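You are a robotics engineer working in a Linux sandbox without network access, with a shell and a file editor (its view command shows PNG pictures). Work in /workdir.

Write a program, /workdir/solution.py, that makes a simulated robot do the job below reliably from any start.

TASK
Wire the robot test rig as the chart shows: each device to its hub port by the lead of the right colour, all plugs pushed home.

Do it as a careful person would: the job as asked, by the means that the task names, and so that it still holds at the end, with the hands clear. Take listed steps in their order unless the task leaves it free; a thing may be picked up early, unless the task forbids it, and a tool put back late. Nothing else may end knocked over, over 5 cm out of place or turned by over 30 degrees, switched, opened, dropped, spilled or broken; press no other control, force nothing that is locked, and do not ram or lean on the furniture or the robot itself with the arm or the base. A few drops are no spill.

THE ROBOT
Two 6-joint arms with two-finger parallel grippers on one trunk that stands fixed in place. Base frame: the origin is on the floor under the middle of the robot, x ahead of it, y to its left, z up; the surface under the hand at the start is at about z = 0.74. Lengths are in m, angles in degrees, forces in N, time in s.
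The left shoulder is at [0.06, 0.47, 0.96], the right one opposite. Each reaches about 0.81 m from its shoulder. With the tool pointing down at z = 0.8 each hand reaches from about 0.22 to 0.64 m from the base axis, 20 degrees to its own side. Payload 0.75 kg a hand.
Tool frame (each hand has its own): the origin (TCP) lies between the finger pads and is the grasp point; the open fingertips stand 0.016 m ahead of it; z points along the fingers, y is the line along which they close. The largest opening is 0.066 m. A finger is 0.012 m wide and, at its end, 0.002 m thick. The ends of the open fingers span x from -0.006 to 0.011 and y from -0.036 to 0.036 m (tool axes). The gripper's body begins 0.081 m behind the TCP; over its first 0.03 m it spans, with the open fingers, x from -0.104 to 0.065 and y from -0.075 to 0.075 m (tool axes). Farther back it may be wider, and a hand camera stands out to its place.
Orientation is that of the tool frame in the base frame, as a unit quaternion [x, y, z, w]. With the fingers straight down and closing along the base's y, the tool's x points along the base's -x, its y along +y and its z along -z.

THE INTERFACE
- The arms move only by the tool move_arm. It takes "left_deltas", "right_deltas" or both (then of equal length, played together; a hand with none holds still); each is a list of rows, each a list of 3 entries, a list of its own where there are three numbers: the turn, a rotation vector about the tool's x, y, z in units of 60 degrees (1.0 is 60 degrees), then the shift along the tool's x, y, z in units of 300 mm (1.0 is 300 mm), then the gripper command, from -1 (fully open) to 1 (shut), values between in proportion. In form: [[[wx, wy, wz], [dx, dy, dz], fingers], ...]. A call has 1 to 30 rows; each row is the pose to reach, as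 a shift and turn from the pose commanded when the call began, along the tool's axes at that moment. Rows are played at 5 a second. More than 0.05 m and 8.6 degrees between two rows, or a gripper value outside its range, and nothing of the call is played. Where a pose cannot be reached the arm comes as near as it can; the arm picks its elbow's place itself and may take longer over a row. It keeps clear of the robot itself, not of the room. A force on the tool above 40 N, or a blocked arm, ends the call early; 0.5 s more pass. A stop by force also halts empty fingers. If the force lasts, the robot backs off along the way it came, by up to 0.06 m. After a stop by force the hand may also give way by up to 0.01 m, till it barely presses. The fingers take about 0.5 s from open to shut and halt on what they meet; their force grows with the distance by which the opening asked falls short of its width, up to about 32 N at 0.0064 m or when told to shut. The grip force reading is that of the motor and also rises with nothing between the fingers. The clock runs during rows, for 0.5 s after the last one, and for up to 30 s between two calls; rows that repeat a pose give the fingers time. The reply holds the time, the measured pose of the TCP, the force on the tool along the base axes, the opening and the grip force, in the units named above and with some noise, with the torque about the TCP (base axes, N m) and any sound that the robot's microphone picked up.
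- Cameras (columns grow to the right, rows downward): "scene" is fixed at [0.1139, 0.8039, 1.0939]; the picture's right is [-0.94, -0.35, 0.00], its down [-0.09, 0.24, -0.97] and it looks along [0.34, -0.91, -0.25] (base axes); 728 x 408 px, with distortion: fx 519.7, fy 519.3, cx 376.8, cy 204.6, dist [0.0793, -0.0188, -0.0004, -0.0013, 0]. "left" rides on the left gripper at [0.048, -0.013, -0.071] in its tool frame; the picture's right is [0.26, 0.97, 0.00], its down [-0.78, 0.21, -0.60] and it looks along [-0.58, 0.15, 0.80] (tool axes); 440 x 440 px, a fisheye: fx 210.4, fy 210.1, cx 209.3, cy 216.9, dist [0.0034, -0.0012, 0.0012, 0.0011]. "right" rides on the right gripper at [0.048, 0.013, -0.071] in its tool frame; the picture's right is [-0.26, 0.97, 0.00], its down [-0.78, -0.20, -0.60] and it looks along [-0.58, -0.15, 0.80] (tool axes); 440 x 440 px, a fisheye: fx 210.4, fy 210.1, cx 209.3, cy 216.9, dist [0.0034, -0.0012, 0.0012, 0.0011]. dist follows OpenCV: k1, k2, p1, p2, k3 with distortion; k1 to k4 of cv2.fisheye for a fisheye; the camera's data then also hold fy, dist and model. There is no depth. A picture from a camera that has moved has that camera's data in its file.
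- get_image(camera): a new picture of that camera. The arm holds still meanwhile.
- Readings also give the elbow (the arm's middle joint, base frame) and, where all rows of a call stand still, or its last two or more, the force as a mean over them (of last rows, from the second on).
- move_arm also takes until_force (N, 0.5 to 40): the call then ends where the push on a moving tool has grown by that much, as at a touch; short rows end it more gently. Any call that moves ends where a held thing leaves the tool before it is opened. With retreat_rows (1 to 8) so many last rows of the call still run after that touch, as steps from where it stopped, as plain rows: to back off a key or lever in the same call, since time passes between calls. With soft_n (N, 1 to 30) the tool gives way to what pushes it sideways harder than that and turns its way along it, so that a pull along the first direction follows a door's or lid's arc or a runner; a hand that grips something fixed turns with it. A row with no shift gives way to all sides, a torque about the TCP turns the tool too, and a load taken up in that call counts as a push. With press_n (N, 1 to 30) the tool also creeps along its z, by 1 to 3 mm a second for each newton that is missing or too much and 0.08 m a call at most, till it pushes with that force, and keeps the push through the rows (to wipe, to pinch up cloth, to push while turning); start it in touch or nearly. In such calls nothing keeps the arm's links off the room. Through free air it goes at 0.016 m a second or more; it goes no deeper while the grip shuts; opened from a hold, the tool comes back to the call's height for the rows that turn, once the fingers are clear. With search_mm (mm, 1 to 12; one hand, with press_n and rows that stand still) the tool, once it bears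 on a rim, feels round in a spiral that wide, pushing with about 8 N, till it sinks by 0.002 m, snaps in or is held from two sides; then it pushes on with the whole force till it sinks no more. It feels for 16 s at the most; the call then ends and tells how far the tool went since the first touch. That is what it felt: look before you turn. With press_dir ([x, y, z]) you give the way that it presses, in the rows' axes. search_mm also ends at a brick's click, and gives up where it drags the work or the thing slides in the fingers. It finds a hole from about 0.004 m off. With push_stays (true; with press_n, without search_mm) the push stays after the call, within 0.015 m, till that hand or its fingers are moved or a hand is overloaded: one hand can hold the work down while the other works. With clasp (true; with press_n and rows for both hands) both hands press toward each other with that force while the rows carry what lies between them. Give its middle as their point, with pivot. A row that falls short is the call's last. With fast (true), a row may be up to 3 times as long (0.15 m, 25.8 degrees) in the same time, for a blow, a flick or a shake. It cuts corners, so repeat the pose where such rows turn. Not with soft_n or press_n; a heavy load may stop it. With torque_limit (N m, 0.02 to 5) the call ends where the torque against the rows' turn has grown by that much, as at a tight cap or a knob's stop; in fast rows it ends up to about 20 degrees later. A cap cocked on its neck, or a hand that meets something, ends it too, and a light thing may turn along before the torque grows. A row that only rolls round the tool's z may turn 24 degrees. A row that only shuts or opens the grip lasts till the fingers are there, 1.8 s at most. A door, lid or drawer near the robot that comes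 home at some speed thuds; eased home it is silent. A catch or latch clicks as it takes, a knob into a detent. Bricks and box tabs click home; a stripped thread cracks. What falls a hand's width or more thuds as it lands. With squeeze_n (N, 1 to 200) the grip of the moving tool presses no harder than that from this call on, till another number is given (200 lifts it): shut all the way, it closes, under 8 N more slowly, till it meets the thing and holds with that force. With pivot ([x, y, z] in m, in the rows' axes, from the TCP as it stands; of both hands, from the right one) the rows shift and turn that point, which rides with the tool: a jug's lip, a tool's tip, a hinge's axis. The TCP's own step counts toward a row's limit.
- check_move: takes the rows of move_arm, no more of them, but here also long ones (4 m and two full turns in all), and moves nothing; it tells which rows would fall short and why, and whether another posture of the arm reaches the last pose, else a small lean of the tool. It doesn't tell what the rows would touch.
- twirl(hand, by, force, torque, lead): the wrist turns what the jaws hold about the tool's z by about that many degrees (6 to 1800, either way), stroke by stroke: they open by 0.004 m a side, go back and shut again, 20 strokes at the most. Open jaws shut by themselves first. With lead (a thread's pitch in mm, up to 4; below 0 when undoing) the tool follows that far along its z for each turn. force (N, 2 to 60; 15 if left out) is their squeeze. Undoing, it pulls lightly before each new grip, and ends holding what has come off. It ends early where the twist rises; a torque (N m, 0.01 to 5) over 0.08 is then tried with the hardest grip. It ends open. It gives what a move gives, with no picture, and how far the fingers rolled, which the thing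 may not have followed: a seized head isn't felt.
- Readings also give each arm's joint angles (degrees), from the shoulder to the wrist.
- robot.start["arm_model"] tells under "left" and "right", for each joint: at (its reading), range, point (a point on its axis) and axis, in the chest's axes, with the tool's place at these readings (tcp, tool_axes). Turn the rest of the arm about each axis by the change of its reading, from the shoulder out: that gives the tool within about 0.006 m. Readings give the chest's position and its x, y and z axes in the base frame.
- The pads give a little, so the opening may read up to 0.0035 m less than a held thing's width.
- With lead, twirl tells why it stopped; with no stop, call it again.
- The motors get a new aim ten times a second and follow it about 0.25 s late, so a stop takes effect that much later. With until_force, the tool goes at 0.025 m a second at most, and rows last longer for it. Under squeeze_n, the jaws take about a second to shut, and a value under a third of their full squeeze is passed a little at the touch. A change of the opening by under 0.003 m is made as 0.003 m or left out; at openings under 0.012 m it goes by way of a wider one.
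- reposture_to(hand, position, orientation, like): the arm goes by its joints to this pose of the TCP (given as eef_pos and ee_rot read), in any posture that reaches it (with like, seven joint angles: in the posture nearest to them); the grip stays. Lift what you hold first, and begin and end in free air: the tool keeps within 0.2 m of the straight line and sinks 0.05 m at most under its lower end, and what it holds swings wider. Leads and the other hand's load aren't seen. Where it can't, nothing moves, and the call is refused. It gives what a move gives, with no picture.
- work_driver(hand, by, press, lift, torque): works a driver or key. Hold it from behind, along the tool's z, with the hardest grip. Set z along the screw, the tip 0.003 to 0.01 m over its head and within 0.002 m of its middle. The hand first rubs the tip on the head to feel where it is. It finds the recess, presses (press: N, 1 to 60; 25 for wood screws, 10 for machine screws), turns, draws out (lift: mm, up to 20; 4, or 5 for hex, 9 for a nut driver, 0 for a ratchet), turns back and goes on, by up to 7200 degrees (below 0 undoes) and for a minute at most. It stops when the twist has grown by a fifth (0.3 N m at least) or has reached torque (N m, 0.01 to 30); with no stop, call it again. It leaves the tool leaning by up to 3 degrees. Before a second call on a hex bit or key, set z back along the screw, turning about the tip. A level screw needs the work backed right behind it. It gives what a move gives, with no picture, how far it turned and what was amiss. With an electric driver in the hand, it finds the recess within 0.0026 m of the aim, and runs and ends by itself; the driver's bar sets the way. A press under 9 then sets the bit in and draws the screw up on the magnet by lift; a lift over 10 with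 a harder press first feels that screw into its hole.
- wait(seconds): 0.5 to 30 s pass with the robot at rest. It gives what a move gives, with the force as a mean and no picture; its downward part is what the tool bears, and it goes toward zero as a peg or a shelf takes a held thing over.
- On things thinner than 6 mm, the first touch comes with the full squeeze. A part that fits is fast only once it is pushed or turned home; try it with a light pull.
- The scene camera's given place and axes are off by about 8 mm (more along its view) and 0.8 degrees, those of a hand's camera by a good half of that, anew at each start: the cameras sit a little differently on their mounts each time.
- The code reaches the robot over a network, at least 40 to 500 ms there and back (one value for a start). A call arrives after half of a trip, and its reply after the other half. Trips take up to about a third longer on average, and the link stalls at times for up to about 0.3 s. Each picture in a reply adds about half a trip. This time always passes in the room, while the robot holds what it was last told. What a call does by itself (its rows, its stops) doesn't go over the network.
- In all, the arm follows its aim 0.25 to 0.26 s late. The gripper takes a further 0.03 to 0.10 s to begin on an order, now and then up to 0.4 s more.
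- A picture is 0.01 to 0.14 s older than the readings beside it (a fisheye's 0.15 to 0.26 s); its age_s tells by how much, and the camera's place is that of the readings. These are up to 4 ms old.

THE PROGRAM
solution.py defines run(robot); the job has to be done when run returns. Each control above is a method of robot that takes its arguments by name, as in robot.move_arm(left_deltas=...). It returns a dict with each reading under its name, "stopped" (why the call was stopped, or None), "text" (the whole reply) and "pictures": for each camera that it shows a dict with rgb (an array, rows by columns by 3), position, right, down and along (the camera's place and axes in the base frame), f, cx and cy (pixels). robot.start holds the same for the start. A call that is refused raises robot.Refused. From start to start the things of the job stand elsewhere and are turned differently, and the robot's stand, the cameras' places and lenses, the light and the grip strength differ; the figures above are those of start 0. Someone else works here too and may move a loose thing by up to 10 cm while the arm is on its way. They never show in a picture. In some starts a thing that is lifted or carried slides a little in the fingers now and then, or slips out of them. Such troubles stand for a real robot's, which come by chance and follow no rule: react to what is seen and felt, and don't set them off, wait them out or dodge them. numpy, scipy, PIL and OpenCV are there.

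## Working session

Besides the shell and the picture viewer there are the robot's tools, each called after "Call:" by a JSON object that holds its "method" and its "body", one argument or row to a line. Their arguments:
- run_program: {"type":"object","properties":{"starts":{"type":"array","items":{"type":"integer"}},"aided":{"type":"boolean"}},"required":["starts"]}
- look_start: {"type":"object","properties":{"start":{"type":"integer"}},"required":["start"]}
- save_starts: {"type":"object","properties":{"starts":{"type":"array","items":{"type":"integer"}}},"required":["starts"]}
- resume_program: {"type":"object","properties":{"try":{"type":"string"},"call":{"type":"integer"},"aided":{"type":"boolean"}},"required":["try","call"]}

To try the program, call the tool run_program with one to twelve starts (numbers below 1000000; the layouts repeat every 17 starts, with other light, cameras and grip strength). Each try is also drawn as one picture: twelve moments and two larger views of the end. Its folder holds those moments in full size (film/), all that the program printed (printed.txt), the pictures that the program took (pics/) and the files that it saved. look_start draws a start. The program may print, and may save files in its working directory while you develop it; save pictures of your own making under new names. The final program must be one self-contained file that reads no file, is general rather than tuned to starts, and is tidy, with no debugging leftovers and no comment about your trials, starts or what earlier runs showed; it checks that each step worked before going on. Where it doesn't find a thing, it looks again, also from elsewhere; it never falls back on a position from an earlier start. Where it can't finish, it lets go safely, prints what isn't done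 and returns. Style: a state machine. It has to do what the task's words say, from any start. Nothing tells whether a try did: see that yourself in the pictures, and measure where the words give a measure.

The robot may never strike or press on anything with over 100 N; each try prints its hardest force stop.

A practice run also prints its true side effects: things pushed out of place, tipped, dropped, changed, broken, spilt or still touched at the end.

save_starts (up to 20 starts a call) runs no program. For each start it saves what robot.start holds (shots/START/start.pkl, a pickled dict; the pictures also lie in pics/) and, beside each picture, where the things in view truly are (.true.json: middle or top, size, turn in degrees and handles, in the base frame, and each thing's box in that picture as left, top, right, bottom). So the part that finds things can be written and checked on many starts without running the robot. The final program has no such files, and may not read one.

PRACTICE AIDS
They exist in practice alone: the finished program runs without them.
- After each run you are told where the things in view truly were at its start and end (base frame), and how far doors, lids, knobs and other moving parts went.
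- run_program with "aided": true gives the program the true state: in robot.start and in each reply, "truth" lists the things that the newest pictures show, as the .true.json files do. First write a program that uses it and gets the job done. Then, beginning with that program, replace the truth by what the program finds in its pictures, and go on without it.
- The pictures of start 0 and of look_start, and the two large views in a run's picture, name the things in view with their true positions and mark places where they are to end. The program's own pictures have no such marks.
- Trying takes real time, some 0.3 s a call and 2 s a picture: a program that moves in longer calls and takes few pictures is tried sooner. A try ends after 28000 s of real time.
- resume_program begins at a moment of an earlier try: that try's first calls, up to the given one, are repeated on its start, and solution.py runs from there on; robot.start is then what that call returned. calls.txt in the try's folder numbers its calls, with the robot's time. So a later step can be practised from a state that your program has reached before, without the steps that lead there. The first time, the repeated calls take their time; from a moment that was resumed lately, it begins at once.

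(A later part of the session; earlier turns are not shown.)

View /workdir/v/a.png

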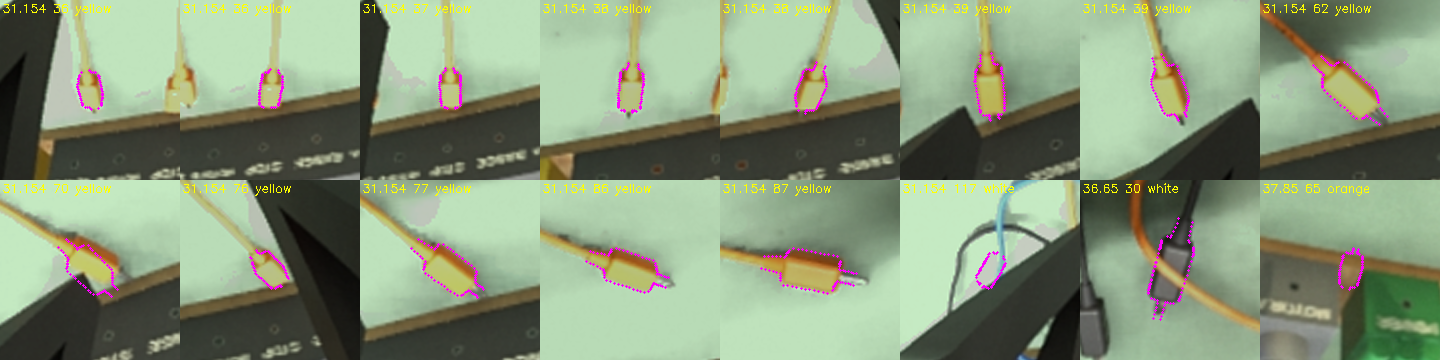

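```bash
cd /workdir/dev; ls; wc -l parts/*.py; cat parts/d_job.py
```

```text
__pycache__
ba.py
ba0.pkl
ba1.pkl
ba2.py
build.sh
devjob.py
devlog.py
err1.py
exp1.py
explib.py
face.py
fing.py
fing2.py
fing3.py
fr.py
geo.py
inj_partial.py
kin.py
last.py
lastb.py
lg.py
mont.py
parts
parts_v1
parts_v2
parts_v3
parts_v4
parts_v5
plugview.py
replay.py
resume.py
rigs.pkl
show.py
sol.py
sol_run18.py
st.sh
stiff.py
t1.py
t_black.py
t_c2.py
t_cal.py
t_clip.py
t_clr.py
t_col.py
t_cov.py
t_ent.py
t_fric.py
t_fric2.py
t_gl.py
t_gl2.py
t_gt.py
t_hand.py
t_hole.py
t_home.py
t_hull.py
t_inhand.py
t_ins2.py
t_ins3.py
t_ins4.py
t_ins5.py
t_ins6.py
t_insp.py
t_lg.py
t_light.py
t_miss.py
t_mv.py
t_phantom.py
t_plug.py
t_plug2.py
t_search.py
t_seat.py
t_stiff.py
t_tilt.py
t_tilt2.py
t_tilt3.py
t_tug.py
t_w.py
t_w2.py
t_w3.py
t_w4.py
t_x.py
v8.pkl
wcol.pkl
  238 parts/a_geometry.py
  152 parts/b_rig.py
  276 parts/b_zplug.py
  353 parts/c_arm.py
  605 parts/d_job.py
 1624 total


def grip_at(pitch, below, along=0.0, yaw=0.0):
    """The hand's pose in the frame of a thing that it holds, with the fingertips so far below the thing's axis."""
    return hand_pose((along, 0, 7.8 * MM * abs(np.sin(pitch)) + 16 * MM * np.cos(pitch) - below), yaw, pitch)


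def raised(frame, height):
    return shifted(frame, (0, 0, height))


# ---------------------------------------------------------------------------------- the job

WIRING = {"red": 0, "yellow": 1, "white": 2, "orange": 3, "blue": 4, "black": 5}
STRADDLE, LET_GO = 28 * MM, 22 * MM
PLUG_GRIPS = [(grip_at(pitch * DEG, 5.5 * MM, -3 * MM), abs(pitch - 16) * DEG) for pitch in (15, 20, 10, 25, 30, 35)]
CORD_GRIPS = [(grip_at(pitch * DEG, 3 * MM, 0, yaw * DEG), (pitch + yaw / 9) * DEG) for pitch in (5, 15, 25) for yaw in (0, 180)]


@dataclass
class Plan:
    """With which arm and grip a plug is taken, and by how much it is rolled on its way into the socket."""
    arm: Arm
    grip: np.ndarray
    roll: float
    cost: float


class Job:
    """The state machine: each state is a method that returns the next one.

    The leads are plugged in from the middle outwards. A cord that is plugged in would trap any loose
    plug under it, so such plugs are first laid further out.
    """

    TRAVEL_Z = TABLE_Z + 0.09
    CHART = np.array([[0.1, -0.22, 0, 0.3, 0.22, 0.35]])
    CORD_MARGIN = 55 * MM
    CORD_SPAN = 0.29
    PUSHES = (12, 17, 21, 25)
    MOST_VISITS, MOST_SEARCHES, MOST_INSPECTIONS, MOST_REFUSALS = 20, 6, 8, 6

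    def __init__(self, robot):
        self.robot, self.model, self.table = robot, RigModel(), TableMap()
        self.calibration = Calibration(self.model.search([Picture(data) for data in robot.start["pictures"].values()]))
        self.arms = [Arm(robot, side, self.calibration) for side in SIDES]
        self.plugs = {colour: PlugModel(colour) for colour in WIRING}
        self.loose = {colour: [] for colour in WIRING}
        self.last_seen = {colour: self.seat(socket) for colour, socket in WIRING.items()}
        self.order = []
        self.filled, self.unproven, self.doubted = {}, {}, []
        self.visits, self.searches, self.fumbles, self.repushes = (collections.Counter() for _ in range(4))
        self.inspections = self.refusals = self.jams = self.known_pops = 0
        self.inspected = False
        self.arm = self.plug = self.socket = self.lane = self.target = self.view = self.plan = self.held = self.taken = None

    def run(self):
        state = self.survey
        while state:
            state = self.step(state)

    def step(self, state):
        """Runs one state. After a refused call the hand lets go safely; too many of them end the job."""
        try:
            return state()
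        except self.robot.Refused as refusal:
            self.refusals += 1
            print("Refused:", refusal)
            return self.recover if self.refusals < self.MOST_REFUSALS else self.report

    # ------------------------------------------------------------------------------ what is where

    @property
    def rig(self):
        return self.calibration.rig()

    @staticmethod
    def sockets(colour):
        """The device's socket and the hub's port for that lead."""
        return [WIRING[colour], WIRING[colour] + len(DEVICE_Y)]

    def open_sockets(self, colour):
        return [socket for socket in self.sockets(colour) if socket not in self.filled]

    def pending(self):
        return [colour for colour in WIRING if self.open_sockets(colour)]

    def lying(self, colour):
        """The poses of that lead's loose plugs, as far as they are known, from right to left."""
        return sorted((fit.pose for fit in self.loose[colour][:len(self.open_sockets(colour))]), key=lambda plug: plug[1, 3])

    def pops(self):
        """How often a plug was heard to come out of a socket."""
        return sum(arm.pops for arm in self.arms)

    def colour_for(self, socket):
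        return next(colour for colour in WIRING if socket in self.sockets(colour))

    def seat(self, socket, roll=0.0):
        """The pose of a plug that is home in the socket."""
        return self.rig @ pose((-PlugModel.HALF[0], SOCKET_Y[socket], SOCKET_Z), (roll, 0, 0))

    def flat(self, frame, height=PlugModel.HALF[2]):
        """The pose, set level at that height over the table."""
        return pose((frame[0, 3], frame[1, 3], self.rig[2, 3] + height), (0, 0, heading(frame)))

    def outward(self, colour, places):
        """How far places lie from the rig's middle, towards the side of that lead's device."""
        return np.sign(DEVICE_Y[WIRING[colour]]) * apply(inv(self.rig), places)[..., 1]

    def look(self, colours=(), anchor=False):
        """Takes a picture with the working arm, and notes the rig and the loose plugs of these colours."""
        arm = self.arm
        picture = arm.look()
        picture.rig = self.calibration.observe(arm, picture, self.model, set(range(len(SOCKET_Y))) - set(self.filled), not anchor)
        camera = self.calibration.camera(arm, picture.angles, picture.read)
        arm.anchor = picture.pose @ inv(camera) if anchor else np.eye(4)
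        picture.pose = arm.anchor @ camera
        if colours:
            self.note(picture, colours)
        return picture

    def note(self, picture, colours):
        """Brings the table's map and the loose plugs of these colours up to date with a picture."""
        camera, picture.found = inv(picture.pose), {}
        self.table.update(picture)
        seated = [apply(camera @ self.seat(socket), (along, 0, 0)) for socket in self.filled for along in (0, -12 * MM)]
        for colour in colours:
            plug = self.plugs[colour]
            found = [fit for fit in plug.on_table(picture, self.rig)
                     if all(np.linalg.norm(np.cross(unit(fit.frame[:3, 3]), place)) > 10 * MM for place in seated)]
            kept = [old for old in self.loose[colour] if not plug.missing(picture, camera @ old.pose)]
            self.loose[colour] = distinct(sorted(found + kept, key=lambda fit: -fit.quality), 14 * MM)
            picture.found[colour] = [fit.pose for fit in found]

    def forget_target(self):
        colour = self.plug.colour
        self.loose[colour] = [fit for fit in self.loose[colour] if distance(fit.pose, self.target) > 14 * MM]
        self.last_seen[colour] = self.target

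    # ------------------------------------------------------------------------------ planning

    def working_order(self):
        """The leads of one side from the inner to the outer one, then those of the other side."""
        def inmost(colour):
            return min((self.outward(colour, plug[:3, 3]) for plug in self.lying(colour)), default=np.inf)

        ranked = sorted(WIRING, key=inmost)
        return sorted(ranked, key=lambda colour: DEVICE_Y[WIRING[colour]] * DEVICE_Y[WIRING[ranked[0]]] < 0)

    def lane_of(self, colour, colours):
        """How far out that lead has to lie to keep clear of the cords that are plugged in before it."""
        earlier = [self.seat(socket)[:3, 3] for other in colours[:colours.index(colour)] for socket in self.sockets(other)]
        return max((self.outward(colour, place) for place in earlier), default=-np.inf) + self.CORD_MARGIN

    def in_the_way(self, colours):
        """The outermost plug that lies where an earlier lead's cord will come: its colour, pose and lane."""
        for colour in reversed(colours):
            lane = self.lane_of(colour, colours)
            plugs = sorted(self.lying(colour), key=lambda plug: -self.outward(colour, plug[:3, 3]))
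            if plugs and self.outward(colour, plugs[-1][:3, 3]) < lane - 8 * MM and self.visits[colour] < self.MOST_VISITS / 2:
                if len(plugs) > 1 and self.outward(colour, plugs[0][:3, 3]) < lane + 35 * MM:
                    return colour, plugs[0], lane + 55 * MM
                return colour, plugs[-1], lane
        return None

    def clear_of_rig(self, hand, opening, spared=None):
        """Whether the hand at that pose keeps clear of the rig, the chart and the plugs in other sockets."""
        points = apply(inv(self.rig) @ hand, Fingers.hull(opening))[:, None]
        plugs = [np.array([-45, -7, -7, 0, 7, 7]) * MM + np.tile([0, SOCKET_Y[socket], SOCKET_Z], 2)
                 for socket in self.filled if socket != spared]
        boxes = np.vstack([self.model.BOXES, self.model.TOPPINGS, self.CHART, *plugs])
        return not ((points > boxes[:, :3] - 3 * MM) & (points < boxes[:, 3:] + 3 * MM)).all(-1).any()

    def ways_to_take(self, hold, grips, arms):
        """The plans by which a hand can take a lead at that pose, each with its joint angles and ease there."""
        colour = self.plug.colour
        for arm, (grip, cost) in itertools.product(arms, grips):
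            angles, ease = arm.reach([raised(hold @ grip, 0.06), hold @ grip], arm.rest)
            if ease > 0 and self.clear_of_rig(hold @ grip, STRADDLE):
                yield Plan(arm, grip, 0.0, cost + 8 * DEG * (arm.sign * DEVICE_Y[WIRING[colour]] < 0)), angles, ease

    @staticmethod
    def strain(ease):
        return 3 * max(0, 14 * DEG - ease)

    def plan_to_take(self, hold, grips, arms):
        """The easiest way for one of the arms to take a lead at that pose in order to lay it elsewhere, or None."""
        ways = min(self.ways_to_take(hold, grips, arms), key=lambda way: way[0].cost + self.strain(way[2]), default=[None])
        return ways[0]

    def plan_to_plug(self, plug, socket):
        """The easiest way to take a plug that lies at this pose to the socket, or None."""
        plans = []
        for plan, angles, ease in self.ways_to_take(plug, PLUG_GRIPS, self.arms):
            for roll in -plan.arm.sign * np.arange(0, 31, 5) * DEG:
                home = self.seat(socket, roll) @ plan.grip
                way = [raised(plug @ plan.grip, 0.07), shifted(home, (-0.04, 0, 0.04)), shifted(home, (0.012, 0, 0))]
                least = min(ease, plan.arm.reach(way, angles)[1])
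                if least > 0 and self.clear_of_rig(home, LET_GO, socket):
                    plans.append(Plan(plan.arm, plan.grip, roll, plan.cost + abs(roll) + self.strain(least)))
                    if not self.strain(least):
                        break
        return min(plans, key=lambda plan: plan.cost, default=None)

    def free_spots(self, plug):
        """Poses on bare table for the plug that is now at this pose, the best first."""
        colour, furthest = self.plug.colour, self.rig[0, 3] - 0.075
        ahead, aside = np.arange(furthest, max(0.3, furthest - 0.16), -0.006), np.arange(-0.56, 0.56, 0.006) + self.rig[1, 3]
        spots = np.array(list(itertools.product(ahead, aside, [plug[2, 3]])))
        bend = apply(self.flat(self.target), (-0.16, 0, 0))
        yaws = np.clip(np.arctan2(spots[:, 1] - bend[1], np.abs(spots[:, 0] - bend[0])), -35 * DEG, 35 * DEG)
        axes = np.stack([np.cos(yaws), np.sin(yaws), 0 * yaws], axis=1)
        gaps = np.min([self.table.clearance(spots + along * MM * axes) for along in (-22, -8, 6, 20)], axis=0)
        costs = (np.hypot(spots[:, 0] - np.clip(plug[0, 3], 0.34, furthest - 0.015), spots[:, 1] - plug[1, 3])
                 + 6 * np.maximum(26 * MM - gaps, 0) + 10 * np.maximum(self.lane + 5 * MM - self.outward(colour, spots), 0))
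        for socket in set(self.sockets(colour)) & set(self.filled):
            costs += 10 * np.maximum(np.linalg.norm(spots - self.seat(socket)[:3, 3], axis=1) - self.CORD_SPAN, 0)
        for index, part in itertools.product(np.argsort(costs)[:400:8], (0, 0.35, 0.7)):
            yield self.flat(pose(spots[index], (0, 0, yaws[index] + part * wrap(heading(plug) - yaws[index]))))

    # ------------------------------------------------------------------------------ ways to move

    def use(self, arm):
        """Makes this the working arm, with the other one parked."""
        if arm is not self.arm:
            for other in self.arms:
                if other is not arm:
                    self.arm = other
                    self.travel(other.park)
            self.arm = arm

    def travel(self, target):
        """Takes the empty hand to the target, above everything on the table."""
        arm = self.arm
        height = max(self.TRAVEL_Z, min(arm.pose[2, 3], target[2, 3]))
        way = [raised(end, max(0, height - end[2, 3])) for end in (arm.pose, target)] + [target]
        if arm.reach(way, arm.angles)[1] < 0:
            way[1:1] = [hand_pose((way[0][:3, 3] + way[1][:3, 3]) / 2)]
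        arm.move(*way, hold=2)
        if distance(arm.pose, target) > 10 * MM:
            arm.resume()
            arm.move(target, hold=2)

    def overlook(self, x, y, height=0.13):
        """Takes the open hand of that side over this place, or as near to it as it reaches."""
        self.use(self.arms[int(y < 0)] if abs(y) > 0.05 else self.arm)
        self.arm.opening = FULL_OPENING
        self.travel(self.arm.within_reach(hand_pose((max(x, 0.3), y, TABLE_Z + height), 0, 8 * DEG)))

    def lower_onto(self, hand):
        """Lowers the open fingers step by step. Returns whether nothing was in their way."""
        for height in np.array([20, 9, 3, 0]) * MM:
            stopped = self.arm.move(raised(hand, height), step=10 * MM)
            if stopped or height < 10 * MM and distance(self.arm.pose, raised(hand, height)) > 5 * MM + height / 3:
                return False
        return True

    def holding(self):
        return 11.5 * MM < self.arm.width < 14.5 * MM

    def check_hold(self, picture):
        """Measures how the plug sits in the fingers. Returns whether it is still fit to be plugged in."""
        plug = PlugModel(self.plug.colour, shaded=True)
        fit = plug.fit(picture, self.arm.hand @ self.taken, plug.HELD, (8, 5, 3, 2)) if self.holding() else None
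        if fit:
            self.held = inv(self.arm.hand) @ fit.frame
        last_resort = self.visits[plug.colour] > 0.7 * self.MOST_VISITS and self.holding()
        return last_resort or fit is not None and not plug.covered(picture, fit.frame)
< truncated lines 361-402 >
...ITS]
        if self.doubted:
            return self.retake
        if (self.pops() > self.known_pops or not colours and not self.inspected) and self.inspections < self.MOST_INSPECTIONS:
            return self.inspect
        most = 2 if any(self.loose[colour] for colour in colours) else self.MOST_SEARCHES
        for colour in colours:
            if len(self.loose[colour]) < len(self.open_sockets(colour)) and self.searches[colour] < most:
                self.plug = self.plugs[colour]
                return self.search
        self.order = self.order or self.working_order()
        colours = [colour for colour in self.order if colour in colours and self.loose[colour]]
        if not colours:
            return self.finish
        colours.sort(key=lambda colour: len(self.open_sockets(colour)))
        nuisance = self.in_the_way(colours)
        if nuisance:
            (colour, self.target, self.lane), self.socket = nuisance, None
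        else:
            colour, self.lane = colours[0], -np.inf
            pairs = zip(self.lying(colour), sorted(self.open_sockets(colour), key=lambda socket: SOCKET_Y[socket]))
            self.target, self.socket = max(pairs, key=lambda pair: abs(pair[0][1, 3] - self.seat(pair[1])[1, 3]))
        self.plug, self.inspected = self.plugs[colour], False
        self.visits[colour] += 1
        return self.approach

    def search(self):
        """Looks over the table, from where the lead was last seen on, till its loose plugs are found."""
        colour, count = self.plug.colour, self.searches[self.plug.colour]
        self.searches[colour] += 1
        last = (self.lying(colour) + [self.last_seen[colour]])[0][:2, 3]
        ahead = self.rig[0, 3] - np.array([0.07, 0.18]) - 0.02 * (count % 3)
        places = itertools.product(ahead, np.arange(-0.5, 0.55, 0.11) + 0.04 * (count % 2))
        for x, y in sorted(places, key=lambda place: np.linalg.norm(place - last))[:8 + 6 * count]:
            self.overlook(x, y)
            self.look(self.pending())
            if len(self.loose[colour]) >= len(self.open_sockets(colour)):
                self.searches[colour] = 0
                break
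        return self.choose

    def approach(self):
        """Hovers over the plug till a picture shows it where the hand is aimed, and sees whether it lies free."""
        colour = self.plug.colour
        for _ in range(4):
            plug = self.flat(self.target)
            self.plan = None if self.socket is None else self.plan_to_plug(plug, self.socket)
            if self.plan is None:
                self.socket, self.plan = None, self.plan_to_take(plug, PLUG_GRIPS, self.arms)
            if self.plan is None:
                self.overlook(min(plug[0, 3], self.rig[0, 3] - 0.06), plug[1, 3], 0.1)
            else:
                self.use(self.plan.arm)
                self.arm.opening = STRADDLE + 8 * MM
                hover = raised(plug @ self.plan.grip, 0.05)
                if distance(self.arm.pose, hover) < 0.03:
                    self.arm.move(hover, hold=2)
                else:
                    self.travel(hover)
            self.view = self.look([colour])
            found = [other for other in self.view.found[colour] if distance(other, plug) < 0.035]
            if not found:
                expected = inv(self.view.pose) @ plug
                if self.plug.missing(self.view, expected) or not self.plug.trace(self.view, expected, 3):
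                    self.forget_target()
                    return self.choose
                return self.tug
            self.target = min(found, key=lambda other: distance(other, plug))
            if distance(plug, self.target) > 20 * MM:
                self.note(self.view, self.pending())
            if distance(plug, self.target) < 8 * MM and abs(wrap(heading(plug) - heading(self.target))) < 12 * DEG:
                return self.grasp if self.plan and self.fumbles[colour] < 2 else self.tug
        return self.choose

    def grasp(self):
        """Takes the plug. Its cord may hold its tail up, so a light grip first strokes it flat onto the table."""
        arm, plug, seen = self.arm, self.flat(self.target), inv(self.view.pose) @ self.target
        room = self.plug.room(self.view, seen, seen @ pose((-3 * MM, 0, 0)))
        if room.min() < 11.5 * MM or self.plug.covered(self.view, seen):
            return self.tug
        jaws = np.clip(room - 4 * MM, 9 * MM, STRADDLE / 2)
        arm.opening = jaws.sum()
        self.fumbles[self.plug.colour] += 1
        if not self.lower_onto(plug @ pose((0, (jaws[0] - jaws[1]) / 2, 5 * MM)) @ self.plan.grip):
            return self.withdraw
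        arm.grip(0, 3, squeeze=3)
        stroke = (plug @ self.plan.grip)[2, 3] - arm.pose[2, 3]
        arm.move(raised(arm.pose, stroke), step=2 * MM, hold=2, force=np.array([0, 0, -4.0]))
        stopped = arm.grip(0, 3)
        offset = to_six(self.plan.grip @ inv(arm.pose) @ plug) * [1, 0, 1, 0, 1, 0]
        self.held = self.taken = inv(self.plan.grip) @ from_six(offset)
        self.disturb()
        if stopped or not self.holding():
            return self.withdraw
        low = arm.pose
        arm.move(raised(low, 0.05), step=15 * MM, hold=2)
        if not self.check_hold(self.look()):
            if arm.width > MM:
                self.lower_onto(raised(low, 2 * MM))
            return self.withdraw
        self.fumbles[self.plug.colour] = self.jams = 0
        return self.set_down if self.socket is None else self.carry

    def disturb(self):
        """Notes that the target leaves its place, and that its cord may shift the other plugs."""
        self.forget_target()
        for fit in itertools.chain(*self.loose.values()):
            fit.quality *= 0.3

    def tug(self):
        """Takes a plug that doesn't lie free by its cord, and draws it out backwards."""
        seen = inv(self.view.pose) @ self.target
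        holds = [seen @ pose((-26 * MM, 0, 0))] + self.plug.trace(self.view, seen, 12)
        rooms = [min(self.plug.room(self.view, seen, hold).min(), 14 * MM) - 0.3 * MM * index for index, hold in enumerate(holds)]
        self.fumbles[self.plug.colour] = 0
        for arms, index in itertools.product(([self.arm], self.arms), np.argsort(rooms)[::-1]):
            hold = self.flat(self.view.pose @ holds[index], 2.5 * MM)
            self.plan = self.plan_to_take(hold, CORD_GRIPS, arms)
            if self.plan:
                break
        else:
            return self.choose
        self.use(self.plan.arm)
        arm = self.arm
        arm.opening = 18 * MM
        self.travel(raised(hold @ self.plan.grip, 0.05))
        self.lower_onto(hold @ self.plan.grip)
        arm.resume()
        arm.move(arm.pose, force=np.array([0, 0, -3.0]))
        arm.grip(0, 5, squeeze=12)
        self.disturb()
        if not MM < arm.width < 14.5 * MM:
            return self.withdraw
        self.held = inv(self.plan.grip) @ pose((distance(hold, self.target), 0, 2 * MM))
        for back in (50 * MM, 25 * MM):
            drawn = hold @ pose((-back, 0, 8 * MM)) @ self.plan.grip
            if drawn[0, 3] > 0.25 and self.clear_of_rig(drawn, LET_GO) and arm.reach([drawn], arm.angles)[1] > 0:
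                arm.move(raised(arm.pose, 8 * MM), drawn, step=8 * MM)
                break
        return self.set_down

    def carry(self):
        """Brings the plug before its socket, over the cords that are plugged in."""
        way = raised(self.arm.pose, 0.02), raised(self.aim(-35 * MM), 0.04), self.aim(-30 * MM), self.aim(-17 * MM)
        stopped = self.arm.move(*way, step=20 * MM, hold=2)
        return self.enter if not stopped and self.check_hold(self.look(anchor=True)) else self.set_down

    def enter(self):
        """Feels for the socket's mouth with a light push, at the aim first and then above and below it."""
        arm = self.arm
        for rise in np.array([0, 2.5, -2.5, 5, -5]) * MM:
            for depth in np.array([-11, -6, -3, -2, -1.5]) * MM:
                arm.move(self.aim(depth, 0, rise), step=3 * MM, hold=2)
                if depth > -4 * MM and np.linalg.norm(self.tip()[1:] - [0, rise]) < 1.1 * MM:
                    break
            if not self.holding() or np.linalg.norm(self.tip()[1:] - [0, rise]) > 4 * MM:
                break
            self.press((3 * MM, 0, rise), 4)
            if self.tip()[0] < 2.2 * MM:
                self.press(self.tip() + [MM, 0, 0], 11)
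            if self.tip()[0] > 2.0 * MM:
                return self.push
            arm.move(self.aim(-24 * MM, 0, rise), self.aim(-17 * MM, 0, rise), step=6 * MM, hold=2)
            if not self.check_hold(self.look(anchor=True)):
                break
        arm.move(self.aim(-25 * MM), step=8 * MM)
        return self.set_down

    def push(self):
        """Pushes harder step by step till the plug snaps in, then right home."""
        line = self.tip()[1:]
        for force in self.PUSHES:
            if self.press((min(self.tip()[0] + 2 * MM, self.plug.length), *line), force):
                self.filled[self.socket] = self.plan
                self.press((self.plug.length, *line), max(force, 22))
                return self.release
            if self.arm.reply["stopped"] or not self.holding():
                break
        self.arm.move(self.aim(-25 * MM, *line), step=5 * MM, hold=2)
        self.jams += 1
        return self.straighten if self.jams < 3 else self.set_down

    def straighten(self):
        """Raises the nose of a plug that jammed, since its cord tends to hold its tail up in the fingers."""
        arm = self.arm
        self.held = self.taken = self.taken @ turn_about(PlugModel.HALF * [1, 0, -1], (0, 7 * DEG, 0))
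        if arm.reach([self.aim(-30 * MM), self.aim(self.plug.length + 12 * MM)], arm.angles)[1] < 0:
            return self.set_down
        stopped = arm.move(self.aim(-35 * MM), self.aim(-17 * MM), step=8 * MM, hold=2)
        return self.enter if not stopped and self.check_hold(self.look(anchor=True)) else self.set_down

    def release(self):
        """Eases the push, lets the plug go, backs away and looks at it."""
        arm, place = self.arm, self.seat(self.socket)[:3, 3]
        self.last_seen[self.plug.colour] = self.seat(self.socket)
        self.press(self.tip(), 5)
        arm.grip(LET_GO, 2)
        arm.move(arm.pose @ pose((0, 0, -0.04)), step=10 * MM)
        arm.opening = FULL_OPENING
        self.travel(arm.within_reach(hand_pose((place[0] - 0.07, place[1], TABLE_Z + 0.13), 0, 10 * DEG)))
        self.look(self.pending())
        return self.choose

    def set_down(self):
        """Lays what the fingers hold on a bare spot of the table."""
        arm = self.arm
        lifted = raised(arm.pose, max(0, TABLE_Z + 0.065 - arm.pose[2, 3]))
        for spot in self.free_spots(arm.pose @ self.held) if arm.width > MM else ():
            hand = raised(spot @ inv(self.held), 2 * MM)
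            way = [lifted, raised(hand, 0.05), raised(hand, 0.012), hand]
            if arm.reach(way, arm.angles)[1] > 0 and self.clear_of_rig(hand, STRADDLE):
                if not arm.move(*way[:-1], step=20 * MM):
                    arm.move(hand, step=5 * MM)
                break
        return self.withdraw

    def withdraw(self):
        """Opens the fingers, rises and looks again."""
        arm = self.arm
        self.last_seen[self.plug.colour] = arm.pose
        arm.grip(max(arm.opening, LET_GO), 2)
        arm.move(raised(arm.pose, max(0.01, self.TRAVEL_Z - arm.pose[2, 3])), step=15 * MM)
        arm.opening = FULL_OPENING
        self.travel(arm.within_reach(hand_pose((max(arm.pose[0, 3], 0.3), arm.pose[1, 3], TABLE_Z + 0.125), 0, 8 * DEG)))
        self.look(self.pending())
        return self.choose

    def inspect(self):
        """Looks at every plug that should be home, and doubts those that no view shows right in their sockets."""
        self.inspections, self.inspected, self.known_pops = self.inspections + 1, True, self.pops()
        side = self.arm.sign
        unproven = self.unproven = {socket: [] for socket in sorted(self.filled, key=lambda socket: -side * SOCKET_Y[socket])}
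        for aside, socket in itertools.product((-0.035, 0.02, -0.005), list(unproven)):
            if socket not in unproven:
                continue
            x, y = self.seat(socket)[:2, 3]
            self.overlook(x - 0.06, y + side * aside)
            picture = self.look(anchor=True)
            for other in list(unproven) if picture.rig else ():
                proud = SeatedPlug(self.colour_for(other)).protrusion(picture, inv(picture.pose) @ self.seat(other))
                if proud is not None and proud < 2.5 * MM:
                    del unproven[other]
                elif proud is not None:
                    unproven[other].append(proud)
        self.doubted = [socket for socket in unproven if self.repushes[socket] < 2 + self.pops()]
        return self.choose

    def retake(self):
        """Grips a doubted plug and pushes it home. Where the fingers find none, the socket is open again."""
        self.socket = self.doubted.pop()
        proud = min(self.unproven[self.socket] + [5 * MM])
        self.plug, self.plan, self.inspected = self.plugs[self.colour_for(self.socket)], self.filled[self.socket], False
        self.repushes[self.socket] += 1
        self.use(self.plan.arm)
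        arm, self.held = self.arm, inv(self.plan.grip)
        hand = self.aim(self.plug.length - proud)
        arm.opening = STRADDLE if self.clear_of_rig(hand, STRADDLE, self.socket) else LET_GO
        self.travel(hand @ pose((0, 0, -0.05)))
        self.look(anchor=True)
        for back in (25, 12, 4, 0):
            arm.move(self.aim(self.plug.length - proud) @ pose((0, 0, -back * MM)), step=8 * MM)
        arm.grip(0, 3)
        if arm.width < 9 * MM:
            del self.filled[self.socket]
            return self.release
        line = self.tip()[1:]
        for force in self.PUSHES:
            self.press((min(self.tip()[0] + 2 * MM, self.plug.length), *line), force)
        return self.release

    def recover(self):
        """Goes on from where the arm stands after a refused call, laying down what it holds."""
        self.arm.take(self.robot.wait(seconds=0.5))
        if not self.order:
            return self.survey
        if self.arm.opening > 0:
            return self.withdraw
        self.arm.move(self.arm.pose @ pose((0.03, 0, -0.01)), step=5 * MM)
        return self.set_down

    def finish(self):
        """Parks the working arm."""
        self.travel(self.arm.park)
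        return self.report

    def report(self):
        """Tells what is not done."""
        for colour in self.pending():
            print(f"Not done: the {colour} lead is not plugged in at both ends.")
        for colour in {self.colour_for(socket) for socket in self.unproven if socket in self.filled}:
            print(f"Not confirmed: no picture shows both plugs of the {colour} lead right home.")


def run(robot):
    Job(robot).run()
```

```bash
cd /workdir/dev; cat parts/b_zplug.py
```

```text
# ---------------------------------------------------------------------------------- the plugs

HUES = {"red": (-5, 13.5), "orange": (18, 9.5), "yellow": (39.5, 16), "blue": (228, 20)}
COLOURS = (*HUES, "white", "black")


def saturation(rgb):
    return np.ptp(rgb, axis=-1) / (rgb.max(-1) + 15)


def share(colour, rgb, shaded=False):
    """How surely each of the colours seen is that of this lead, from 0 to 1.

    Hues are taken with the table as grey, so that they hold where a lead's edge blurs into it.
    `shaded` by the fingers, white and black take on the tone of the room.
    """
    if colour in HUES:
        middle, half = HUES[colour]
        relative = rgb * (TABLE_RGB.mean() / TABLE_RGB)
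        red, green, blue = np.moveaxis(relative, -1, 0)
        off = np.abs(wrap(np.arctan2(3 ** 0.5 * (green - blue), 2 * red - green - blue) - middle * DEG)) / DEG
        return ramp(off, half + 2, half - 2) * ramp(np.minimum(saturation(rgb), saturation(relative)), 0.17, 0.28)
    red, green, blue = np.moveaxis(rgb, -1, 0)
    if shaded:
        grey = ramp((green - red) / (green + 15), 0.12, 0.07) * ramp(saturation(rgb), 0.36, 0.28)
    else:
        grey = ramp((green - (red + blue) / 2) / (green + 15), 0.125, 0.06) * ramp(saturation(rgb), 0.27, 0.17)
    return grey * (ramp(rgb.max(-1), 42, 62) if colour == "white" else ramp(rgb.max(-1), 145, 110))


def cluttered(picture, pixels, colours=COLOURS):
    """Whether these pixels show a lead of one of the colours."""
    rgb = sample(picture.smooth, pixels)
    return picture.shows(pixels) & (np.max([share(colour, rgb) for colour in colours], axis=0) > 0.6)


class PlugModel:
    """The plug of one lead: a rounded box with a strain relief behind and a metal tip in front."""

    HALF, ROUND, TAIL = np.array([13, 7, 7]) * MM, 2 * MM, 25 * MM
    PINS = ("white", "orange")
    LYING = spread((4 * MM, 4 * MM, 0.5 * MM), (1.5 * DEG, 1.5 * DEG, 10 * DEG))
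    HELD = spread((2 * MM, 0.3 * MM, 0.5 * MM), (0.3 * DEG, 0.7 * DEG, 0.4 * DEG))
    NEARBY = np.array([pose((x * MM, y * MM, 0), (0, 0, yaw * DEG))
                       for x in range(-8, 9, 2) for y in range(-4, 5, 2) for yaw in range(-15, 16, 6)])

    def __init__(self, colour, shaded=False):
        self.colour, self.shaded = colour, shaded
        self.length, self.radius = (14 * MM, 1.75 * MM) if colour in self.PINS else (10 * MM, 2.75 * MM)
        self.tip = np.array([self.HALF[0] + self.length, 0, 0])
        inner, rods = self.HALF - self.ROUND, []
        for axis, first, second in itertools.product(range(3), (-1, 1), (-1, 1)):
            ends = inner * np.roll([[-1, first, second], [1, first, second]], axis, axis=1)
            rods.append((ends, (self.ROUND, self.ROUND), 11 if axis == 0 else 8, False))
        rods.append((np.outer([-14 * MM, MM - self.TAIL], [1, 0, 0]), (3.9 * MM, 2.8 * MM), 6, False))
        rods.append((np.outer([14 * MM, self.tip[0] - MM], [1, 0, 0]), (self.radius, self.radius), 7, True))
        rows = [(point, unit(ends[1] - ends[0]), sign * radius, metal, 2 * rod + (sign > 0))
                for rod, (ends, radii, count, metal) in enumerate(rods) for sign in (-1, 1)
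                for point, radius in zip(np.linspace(*ends, count), np.linspace(*radii, count))]
        self.spine, self.along, self.offset, self.metal, self.groups = (np.array(column) for column in zip(*rows))

    def share(self, rgb, shaded=False):
        return share(self.colour, rgb, shaded)

    def shown_at(self, picture, points):
        """How surely the picture has this lead's colour at points in the camera's frame."""
        pixels = picture.pixels(points)
        return self.share(sample(picture.rgb, pixels)) * picture.shows(pixels)

    def stands_out(self, inside, outside):
        """How surely colours just inside the outline are the plug's. Black mirrors the table, so darkness counts too."""
        own = self.share(inside, self.shaded)
        if self.colour != "black":
            return own
        return np.maximum(own, ramp(inside[..., 1] / (outside[..., 1] + 1), 0.75, 0.55) * ramp(saturation(inside), 0.35, 0.25))

    def gap(self, points):
        """How far points lie outside the plug."""
        body = np.linalg.norm(np.maximum(np.abs(points) - self.HALF + self.ROUND, 0), axis=-1) - self.ROUND
        x = points[..., 0]
        radius = np.where(x > 0, self.radius, np.interp(x, (-self.TAIL, -self.HALF[0]), (2.7 * MM, 4 * MM)))
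        core = np.maximum(np.hypot(points[..., 1], points[..., 2]) - radius, np.maximum(x - self.tip[0], -self.TAIL - x))
        return np.minimum(body, core)

    def passes(self, frame, points):
        """By how much the camera's lines of sight through these points of the plug's frame miss the plug."""
        rays = unit(points - inv(frame)[:3, 3])
        return self.gap(points[..., None, :] + np.arange(-30, 31, 1.5)[:, None] * MM * rays[..., None, :]).min(-1)

    def outline(self, frame):
        """The points of the silhouette as seen from the camera, the way out from each, and their numbers."""
        outward = unit(np.cross(self.along, self.spine - inv(frame)[:3, 3])) * np.sign(self.offset)[:, None]
        points = self.spine + outward * np.abs(self.offset)[:, None]
        free = np.flatnonzero(self.passes(frame, points + 0.3 * MM * outward) > 0)
        return points[free], outward[free], free

    def edges(self, picture, frame, reach):
        """The silhouette's points and where the picture has them."""
        points, outward, used = self.outline(frame)
        pixels, normals = picture.normals(points, self.along[used], frame)
        normals = normals * np.sign(((picture.project(points + MM * outward, frame) - pixels) * normals).sum(1))[:, None]
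        metal = self.metal[used, None]

        def rate(inside, outside):
            if self.colour == "black":
                coloured = self.stands_out(inside, outside) * ramp(outside[..., 1] - inside[..., 1], 5, 30)
            else:
                coloured = np.maximum(self.stands_out(inside, outside) - self.share(outside), 0)
            return np.where(metal, 0.3 * ramp(np.ptp(inside, axis=-1), 45, 25), coloured)

        found, seen = picture.find_edges(pixels, normals, reach, rate)
        seen &= picture.shows(found, margin=False) & (~metal[:, 0] | (reach <= 2))
        return points[seen], found[seen], normals[seen], self.groups[used][seen]

    def probes(self, frame):
        """Points that should show the plug's colour; then their neighbours outside and the tip, which should not."""
        points, outward, used = self.outline(frame)
        metal = self.metal[used]
        return (points - 1.5 * MM * outward)[~metal], np.vstack([(points + 2 * MM * outward)[~metal], points[metal]])

    def compare(self, picture, inside, outside):
        """At probes in the camera's frame: how much of the plug shows, how well its colour fills it, how much spills."""
        pixels = picture.pixels(inside)
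        shown = picture.shows(pixels)
        own = self.stands_out(sample(picture.rgb, pixels), sample(picture.rgb, picture.pixels(outside[..., :shown.shape[-1], :])))
        return shown.mean(-1), (own * shown).sum(-1) / np.maximum(shown.sum(-1), 10), self.shown_at(picture, outside).mean(-1)

    def best_of(self, picture, frame):
        """The pose near this one at which the picture looks most like a plug, and how much (1 at best)."""
        frames = frame @ self.NEARBY
        probes = (points @ frames[:, :3, :3].swapaxes(1, 2) + frames[:, None, :3, 3] for points in self.probes(frame))
        shown, filled, spilt = self.compare(picture, *probes)
        scores = (filled - spilt) * np.sqrt(shown)
        return frames[scores.argmax()], scores.max()

    def fit(self, picture, guess, covariance, reaches=(4, 3, 2)):
        """Fits the plug's pose as seen from the camera. Returns the fit, or None where no such plug shows."""
        fit = Fit(picture, guess, covariance, lambda frame, reach: self.edges(picture, frame, reach), reaches)
        fit.shown, filled, spilt = self.compare(picture, *(apply(fit.frame, points) for points in self.probes(fit.frame)))
        fit.likeness = filled - spilt
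        fit.outlined = fit.agreeing.sum() / max(picture.shows(picture.project(self.outline(fit.frame)[0], fit.frame)).sum(), 1)
        fit.match = fit.likeness + fit.outlined
        return fit if fit.agreeing.sum() >= 10 and filled > 0.55 else None

    def in_view(self, picture, frame):
        return picture.shows(picture.project(self.probes(frame)[0], frame)).all()

    def missing(self, picture, frame):
        """Whether the picture shows the place of a plug at that pose well, and no such plug there."""
        return self.in_view(picture, frame) and np.linalg.norm(frame[:3, 3]) < 0.28 and self.best_of(picture, frame)[1] < 0.3

    def trace(self, picture, frame, steps):
        """Poses along the cord as far as it shows, 8 mm apart, each with its x towards the plug."""
        turns = np.arange(-36, 37, 4) * DEG
        ahead = np.stack([apply(pose(turn=(0, 0, turn)), np.outer([-5, -9, -13, -17], [MM, 0, 0])) for turn in turns])
        frames = [frame @ pose((-self.TAIL, 0, -3 * MM))]
        while len(frames) <= steps:
            scores = self.shown_at(picture, apply(frames[-1], ahead)).mean(1)
            if scores.max() < 0.2:
                break
            turn = np.average(turns, weights=scores ** 4 * (np.abs(turns - turns[scores.argmax()]) < 15 * DEG))
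            frames.append(frames[-1] @ pose(turn=(0, 0, turn)) @ pose((-8 * MM, 0, 0)))
        return frames[1:]

    def covered(self, picture, frame):
        """Whether another lead's cord runs onto the plug's body from beside it."""
        points = np.stack(np.meshgrid(np.arange(-42, 46, 0.7), np.arange(-18, 19, 0.7), [5]), axis=-1)[:, :, 0] * MM
        pixels, clearance = picture.project(points, frame), self.passes(frame, points)
        on_body, beside = (clearance < -1.2 * MM) & (points[..., 0] > -self.HALF[0] - 2 * MM), clearance > 4 * MM
        rgb = sample(picture.smooth, pixels)
        foreign = self.share(rgb, self.shaded) < 0.5
        for colour in set(COLOURS) - {self.colour}:
            cord = foreign & (share(colour, rgb) > 0.5) & (picture.shows(pixels) | (colour != "black"))
            count, patches = cv2.connectedComponents(cord.astype(np.uint8), connectivity=4)
            if any(min(on_body[patches == patch].sum(), beside[patches == patch].sum()) >= 20 for patch in range(1, count)):
                return True
        return False

    def room(self, picture, frame, hold):
        """How far the table is bare to the left and to the right of a hold on the lead, up to 20 mm."""
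        across = np.arange(5, 21) * MM
        points = np.stack(np.meshgrid(np.arange(-6, 7, 3) * MM, np.outer([1, -1], across), [0]), axis=-1)
        points = apply(inv(frame) @ hold, points.reshape(2, len(across), -1, 3)) * [1, 1, 0] - [0, 0, 3 * MM]
        taken = (cluttered(picture, picture.project(points, frame)) & (self.passes(frame, points) > 2 * MM)).any(-1)
        return np.where(taken, across, across[-1]).min(1)

    def blobs(self, picture, rig):
        """The middles of the patches of this colour on the table that are too thick for a cord."""
        grain = 1.5 * MM
        ahead, aside = np.arange(-0.29, 0.12, grain) + rig[0, 3], np.arange(-0.3, 0.3, grain) + picture.pose[1, 3]
        ground = np.stack(np.meshgrid(ahead, aside, [rig[2, 3] + self.HALF[2]], indexing="ij"), axis=-1)[:, :, 0]
        local = apply(inv(rig), ground)
        free = ((local[..., 0] < 0) | (np.abs(local[..., 1]) > 0.39)) & (np.abs(local[..., 1]) < 0.63) & picture.overlooks(ground)
        pixels, own = picture.project(ground[free], inv(picture.pose)), np.zeros(free.shape, np.uint8)
        own[free] = picture.shows(pixels) & (self.share(sample(picture.smooth, pixels)) > 0.5)
        depth = cv2.distanceTransform(cv2.morphologyEx(own, cv2.MORPH_CLOSE, np.ones((4, 4))), cv2.DIST_L2, 5) * grain
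        smooth = cv2.GaussianBlur(depth, (0, 0), 2)
        thick = (depth > (5 * MM if self.colour in HUES else 4 * MM)) & (depth < 17 * MM)
        peaks = thick & (smooth == cv2.dilate(smooth, np.ones((9, 9))))
        return ground[peaks][np.argsort(-smooth[peaks])[:8]]

    def on_bare_table(self, picture, frame):
        """Whether table shows round the plug, and a grey one is as much lighter or darker than it as it should be."""
        around = sample(picture.rgb, picture.project(self.probes(frame)[1] * [1.1, 1.3, 1], frame))
        table = (around[:, 1] > 1.06 * around[:, [0, 2]].max(-1)).mean()
        if self.colour in HUES:
            return table > 0.2
        top = sample(picture.rgb, picture.project(self.HALF * [0, 0, 1], frame))
        return table > 0.4 and (top.mean() > 0.85 * np.percentile(around.mean(-1), 75)) == (self.colour == "white")

    def on_table(self, picture, rig):
        """The fits of all such plugs that the picture shows lying before the rig, each with its `pose` in the room."""
        found = []
        for middle in self.blobs(picture, rig):
            trials = [self.best_of(picture, inv(picture.pose) @ pose(middle, (0, 0, yaw))) for yaw in np.arange(0, 360, 30) * DEG]
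            best = int(np.argmax([score for _, score in trials]))
            fits = [self.fit(picture, trials[turn % 12][0], self.LYING) for turn in (best, best + 6)]
            scores = [fit.match + 0.15 * len(self.trace(picture, fit.frame, 3)) if fit else 0.8 for fit in fits]
            fit = fits[int(np.argmax(scores))]
            if fit and fit.shown > 0.7 and fit.match > 1.05 and self.on_bare_table(picture, fit.frame):
                fit.pose = picture.pose @ fit.frame
                fit.quality = fit.likeness * fit.outlined * fit.shown * min(np.ptp(scores), 0.4) / np.linalg.norm(fit.frame[:3, 3])
                found.append(fit)
        return distinct(sorted(found, key=lambda fit: -fit.quality), 12 * MM)


class SeatedPlug(PlugModel):
    """A plug in a socket. The hub's dark face takes on the hue of a plug before it, so dim hues don't count."""

    SEATED = spread((3 * MM, 0.7 * MM, 0.3 * MM), (8 * DEG, 1 * DEG, 2 * DEG))

    def share(self, rgb, shaded=False):
        return super().share(rgb, shaded) * (ramp(rgb.max(-1), 70, 90) if self.colour in HUES else 1)

    def protrusion(self, picture, seat):
        """How far the plug stands out of its seat, however it is rolled, or None where it doesn't show."""
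        if abs(inv(seat)[1, 3]) > 0.07 or not self.in_view(picture, seat):
            return None
        guesses = (seat @ pose((-out * MM, 0, 0), (roll * DEG, 0, 0)) for out in (0, 3, 6, 9) for roll in (0, 22, 45, 68))
        fits = filter(None, (self.fit(picture, guess, self.SEATED) for guess in guesses))
        best = max((fit for fit in fits if fit.match > 0.6), key=lambda fit: fit.match, default=None)
        return best and -to_six(inv(seat) @ best.frame)[0]


def distinct(sightings, gap):
    """The sightings without those that lie within the gap of an earlier one."""
    kept = []
    for sighting in sightings:
        if all(distance(sighting.pose, other.pose) > gap for other in kept):
            kept.append(sighting)
    return kept


class TableMap:
    """Where on the table something lies, as the hand cameras last saw it."""

    GRAIN, CORNER = 2 * MM, np.array([0.2, -0.62])

    def __init__(self):
        cells = np.stack(np.meshgrid(np.arange(210), np.arange(620), indexing="ij"), axis=-1)
        self.places = np.dstack([self.CORNER + self.GRAIN * cells, np.full(cells.shape[:2], TABLE_Z + 3 * MM)])
        self.taken = np.zeros(cells.shape[:2], bool)

    def update(self, picture):
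        near = picture.overlooks(self.places)
        pixels = picture.project(self.places[near], inv(picture.pose))
        self.taken[near] = np.where(picture.shows(pixels), cluttered(picture, pixels), self.taken[near])

    def clearance(self, points):
        """How far points are from the nearest thing on the table."""
        taken = cv2.morphologyEx(self.taken.astype(np.uint8), cv2.MORPH_OPEN, np.ones((1, 2)))
        taken |= cv2.morphologyEx(self.taken.astype(np.uint8), cv2.MORPH_OPEN, np.ones((2, 1)))
        gaps = cv2.distanceTransform(1 - taken, cv2.DIST_L2, 5) * self.GRAIN
        return sample(gaps, (points[..., 1::-1] - self.CORNER[::-1]) / self.GRAIN)
```

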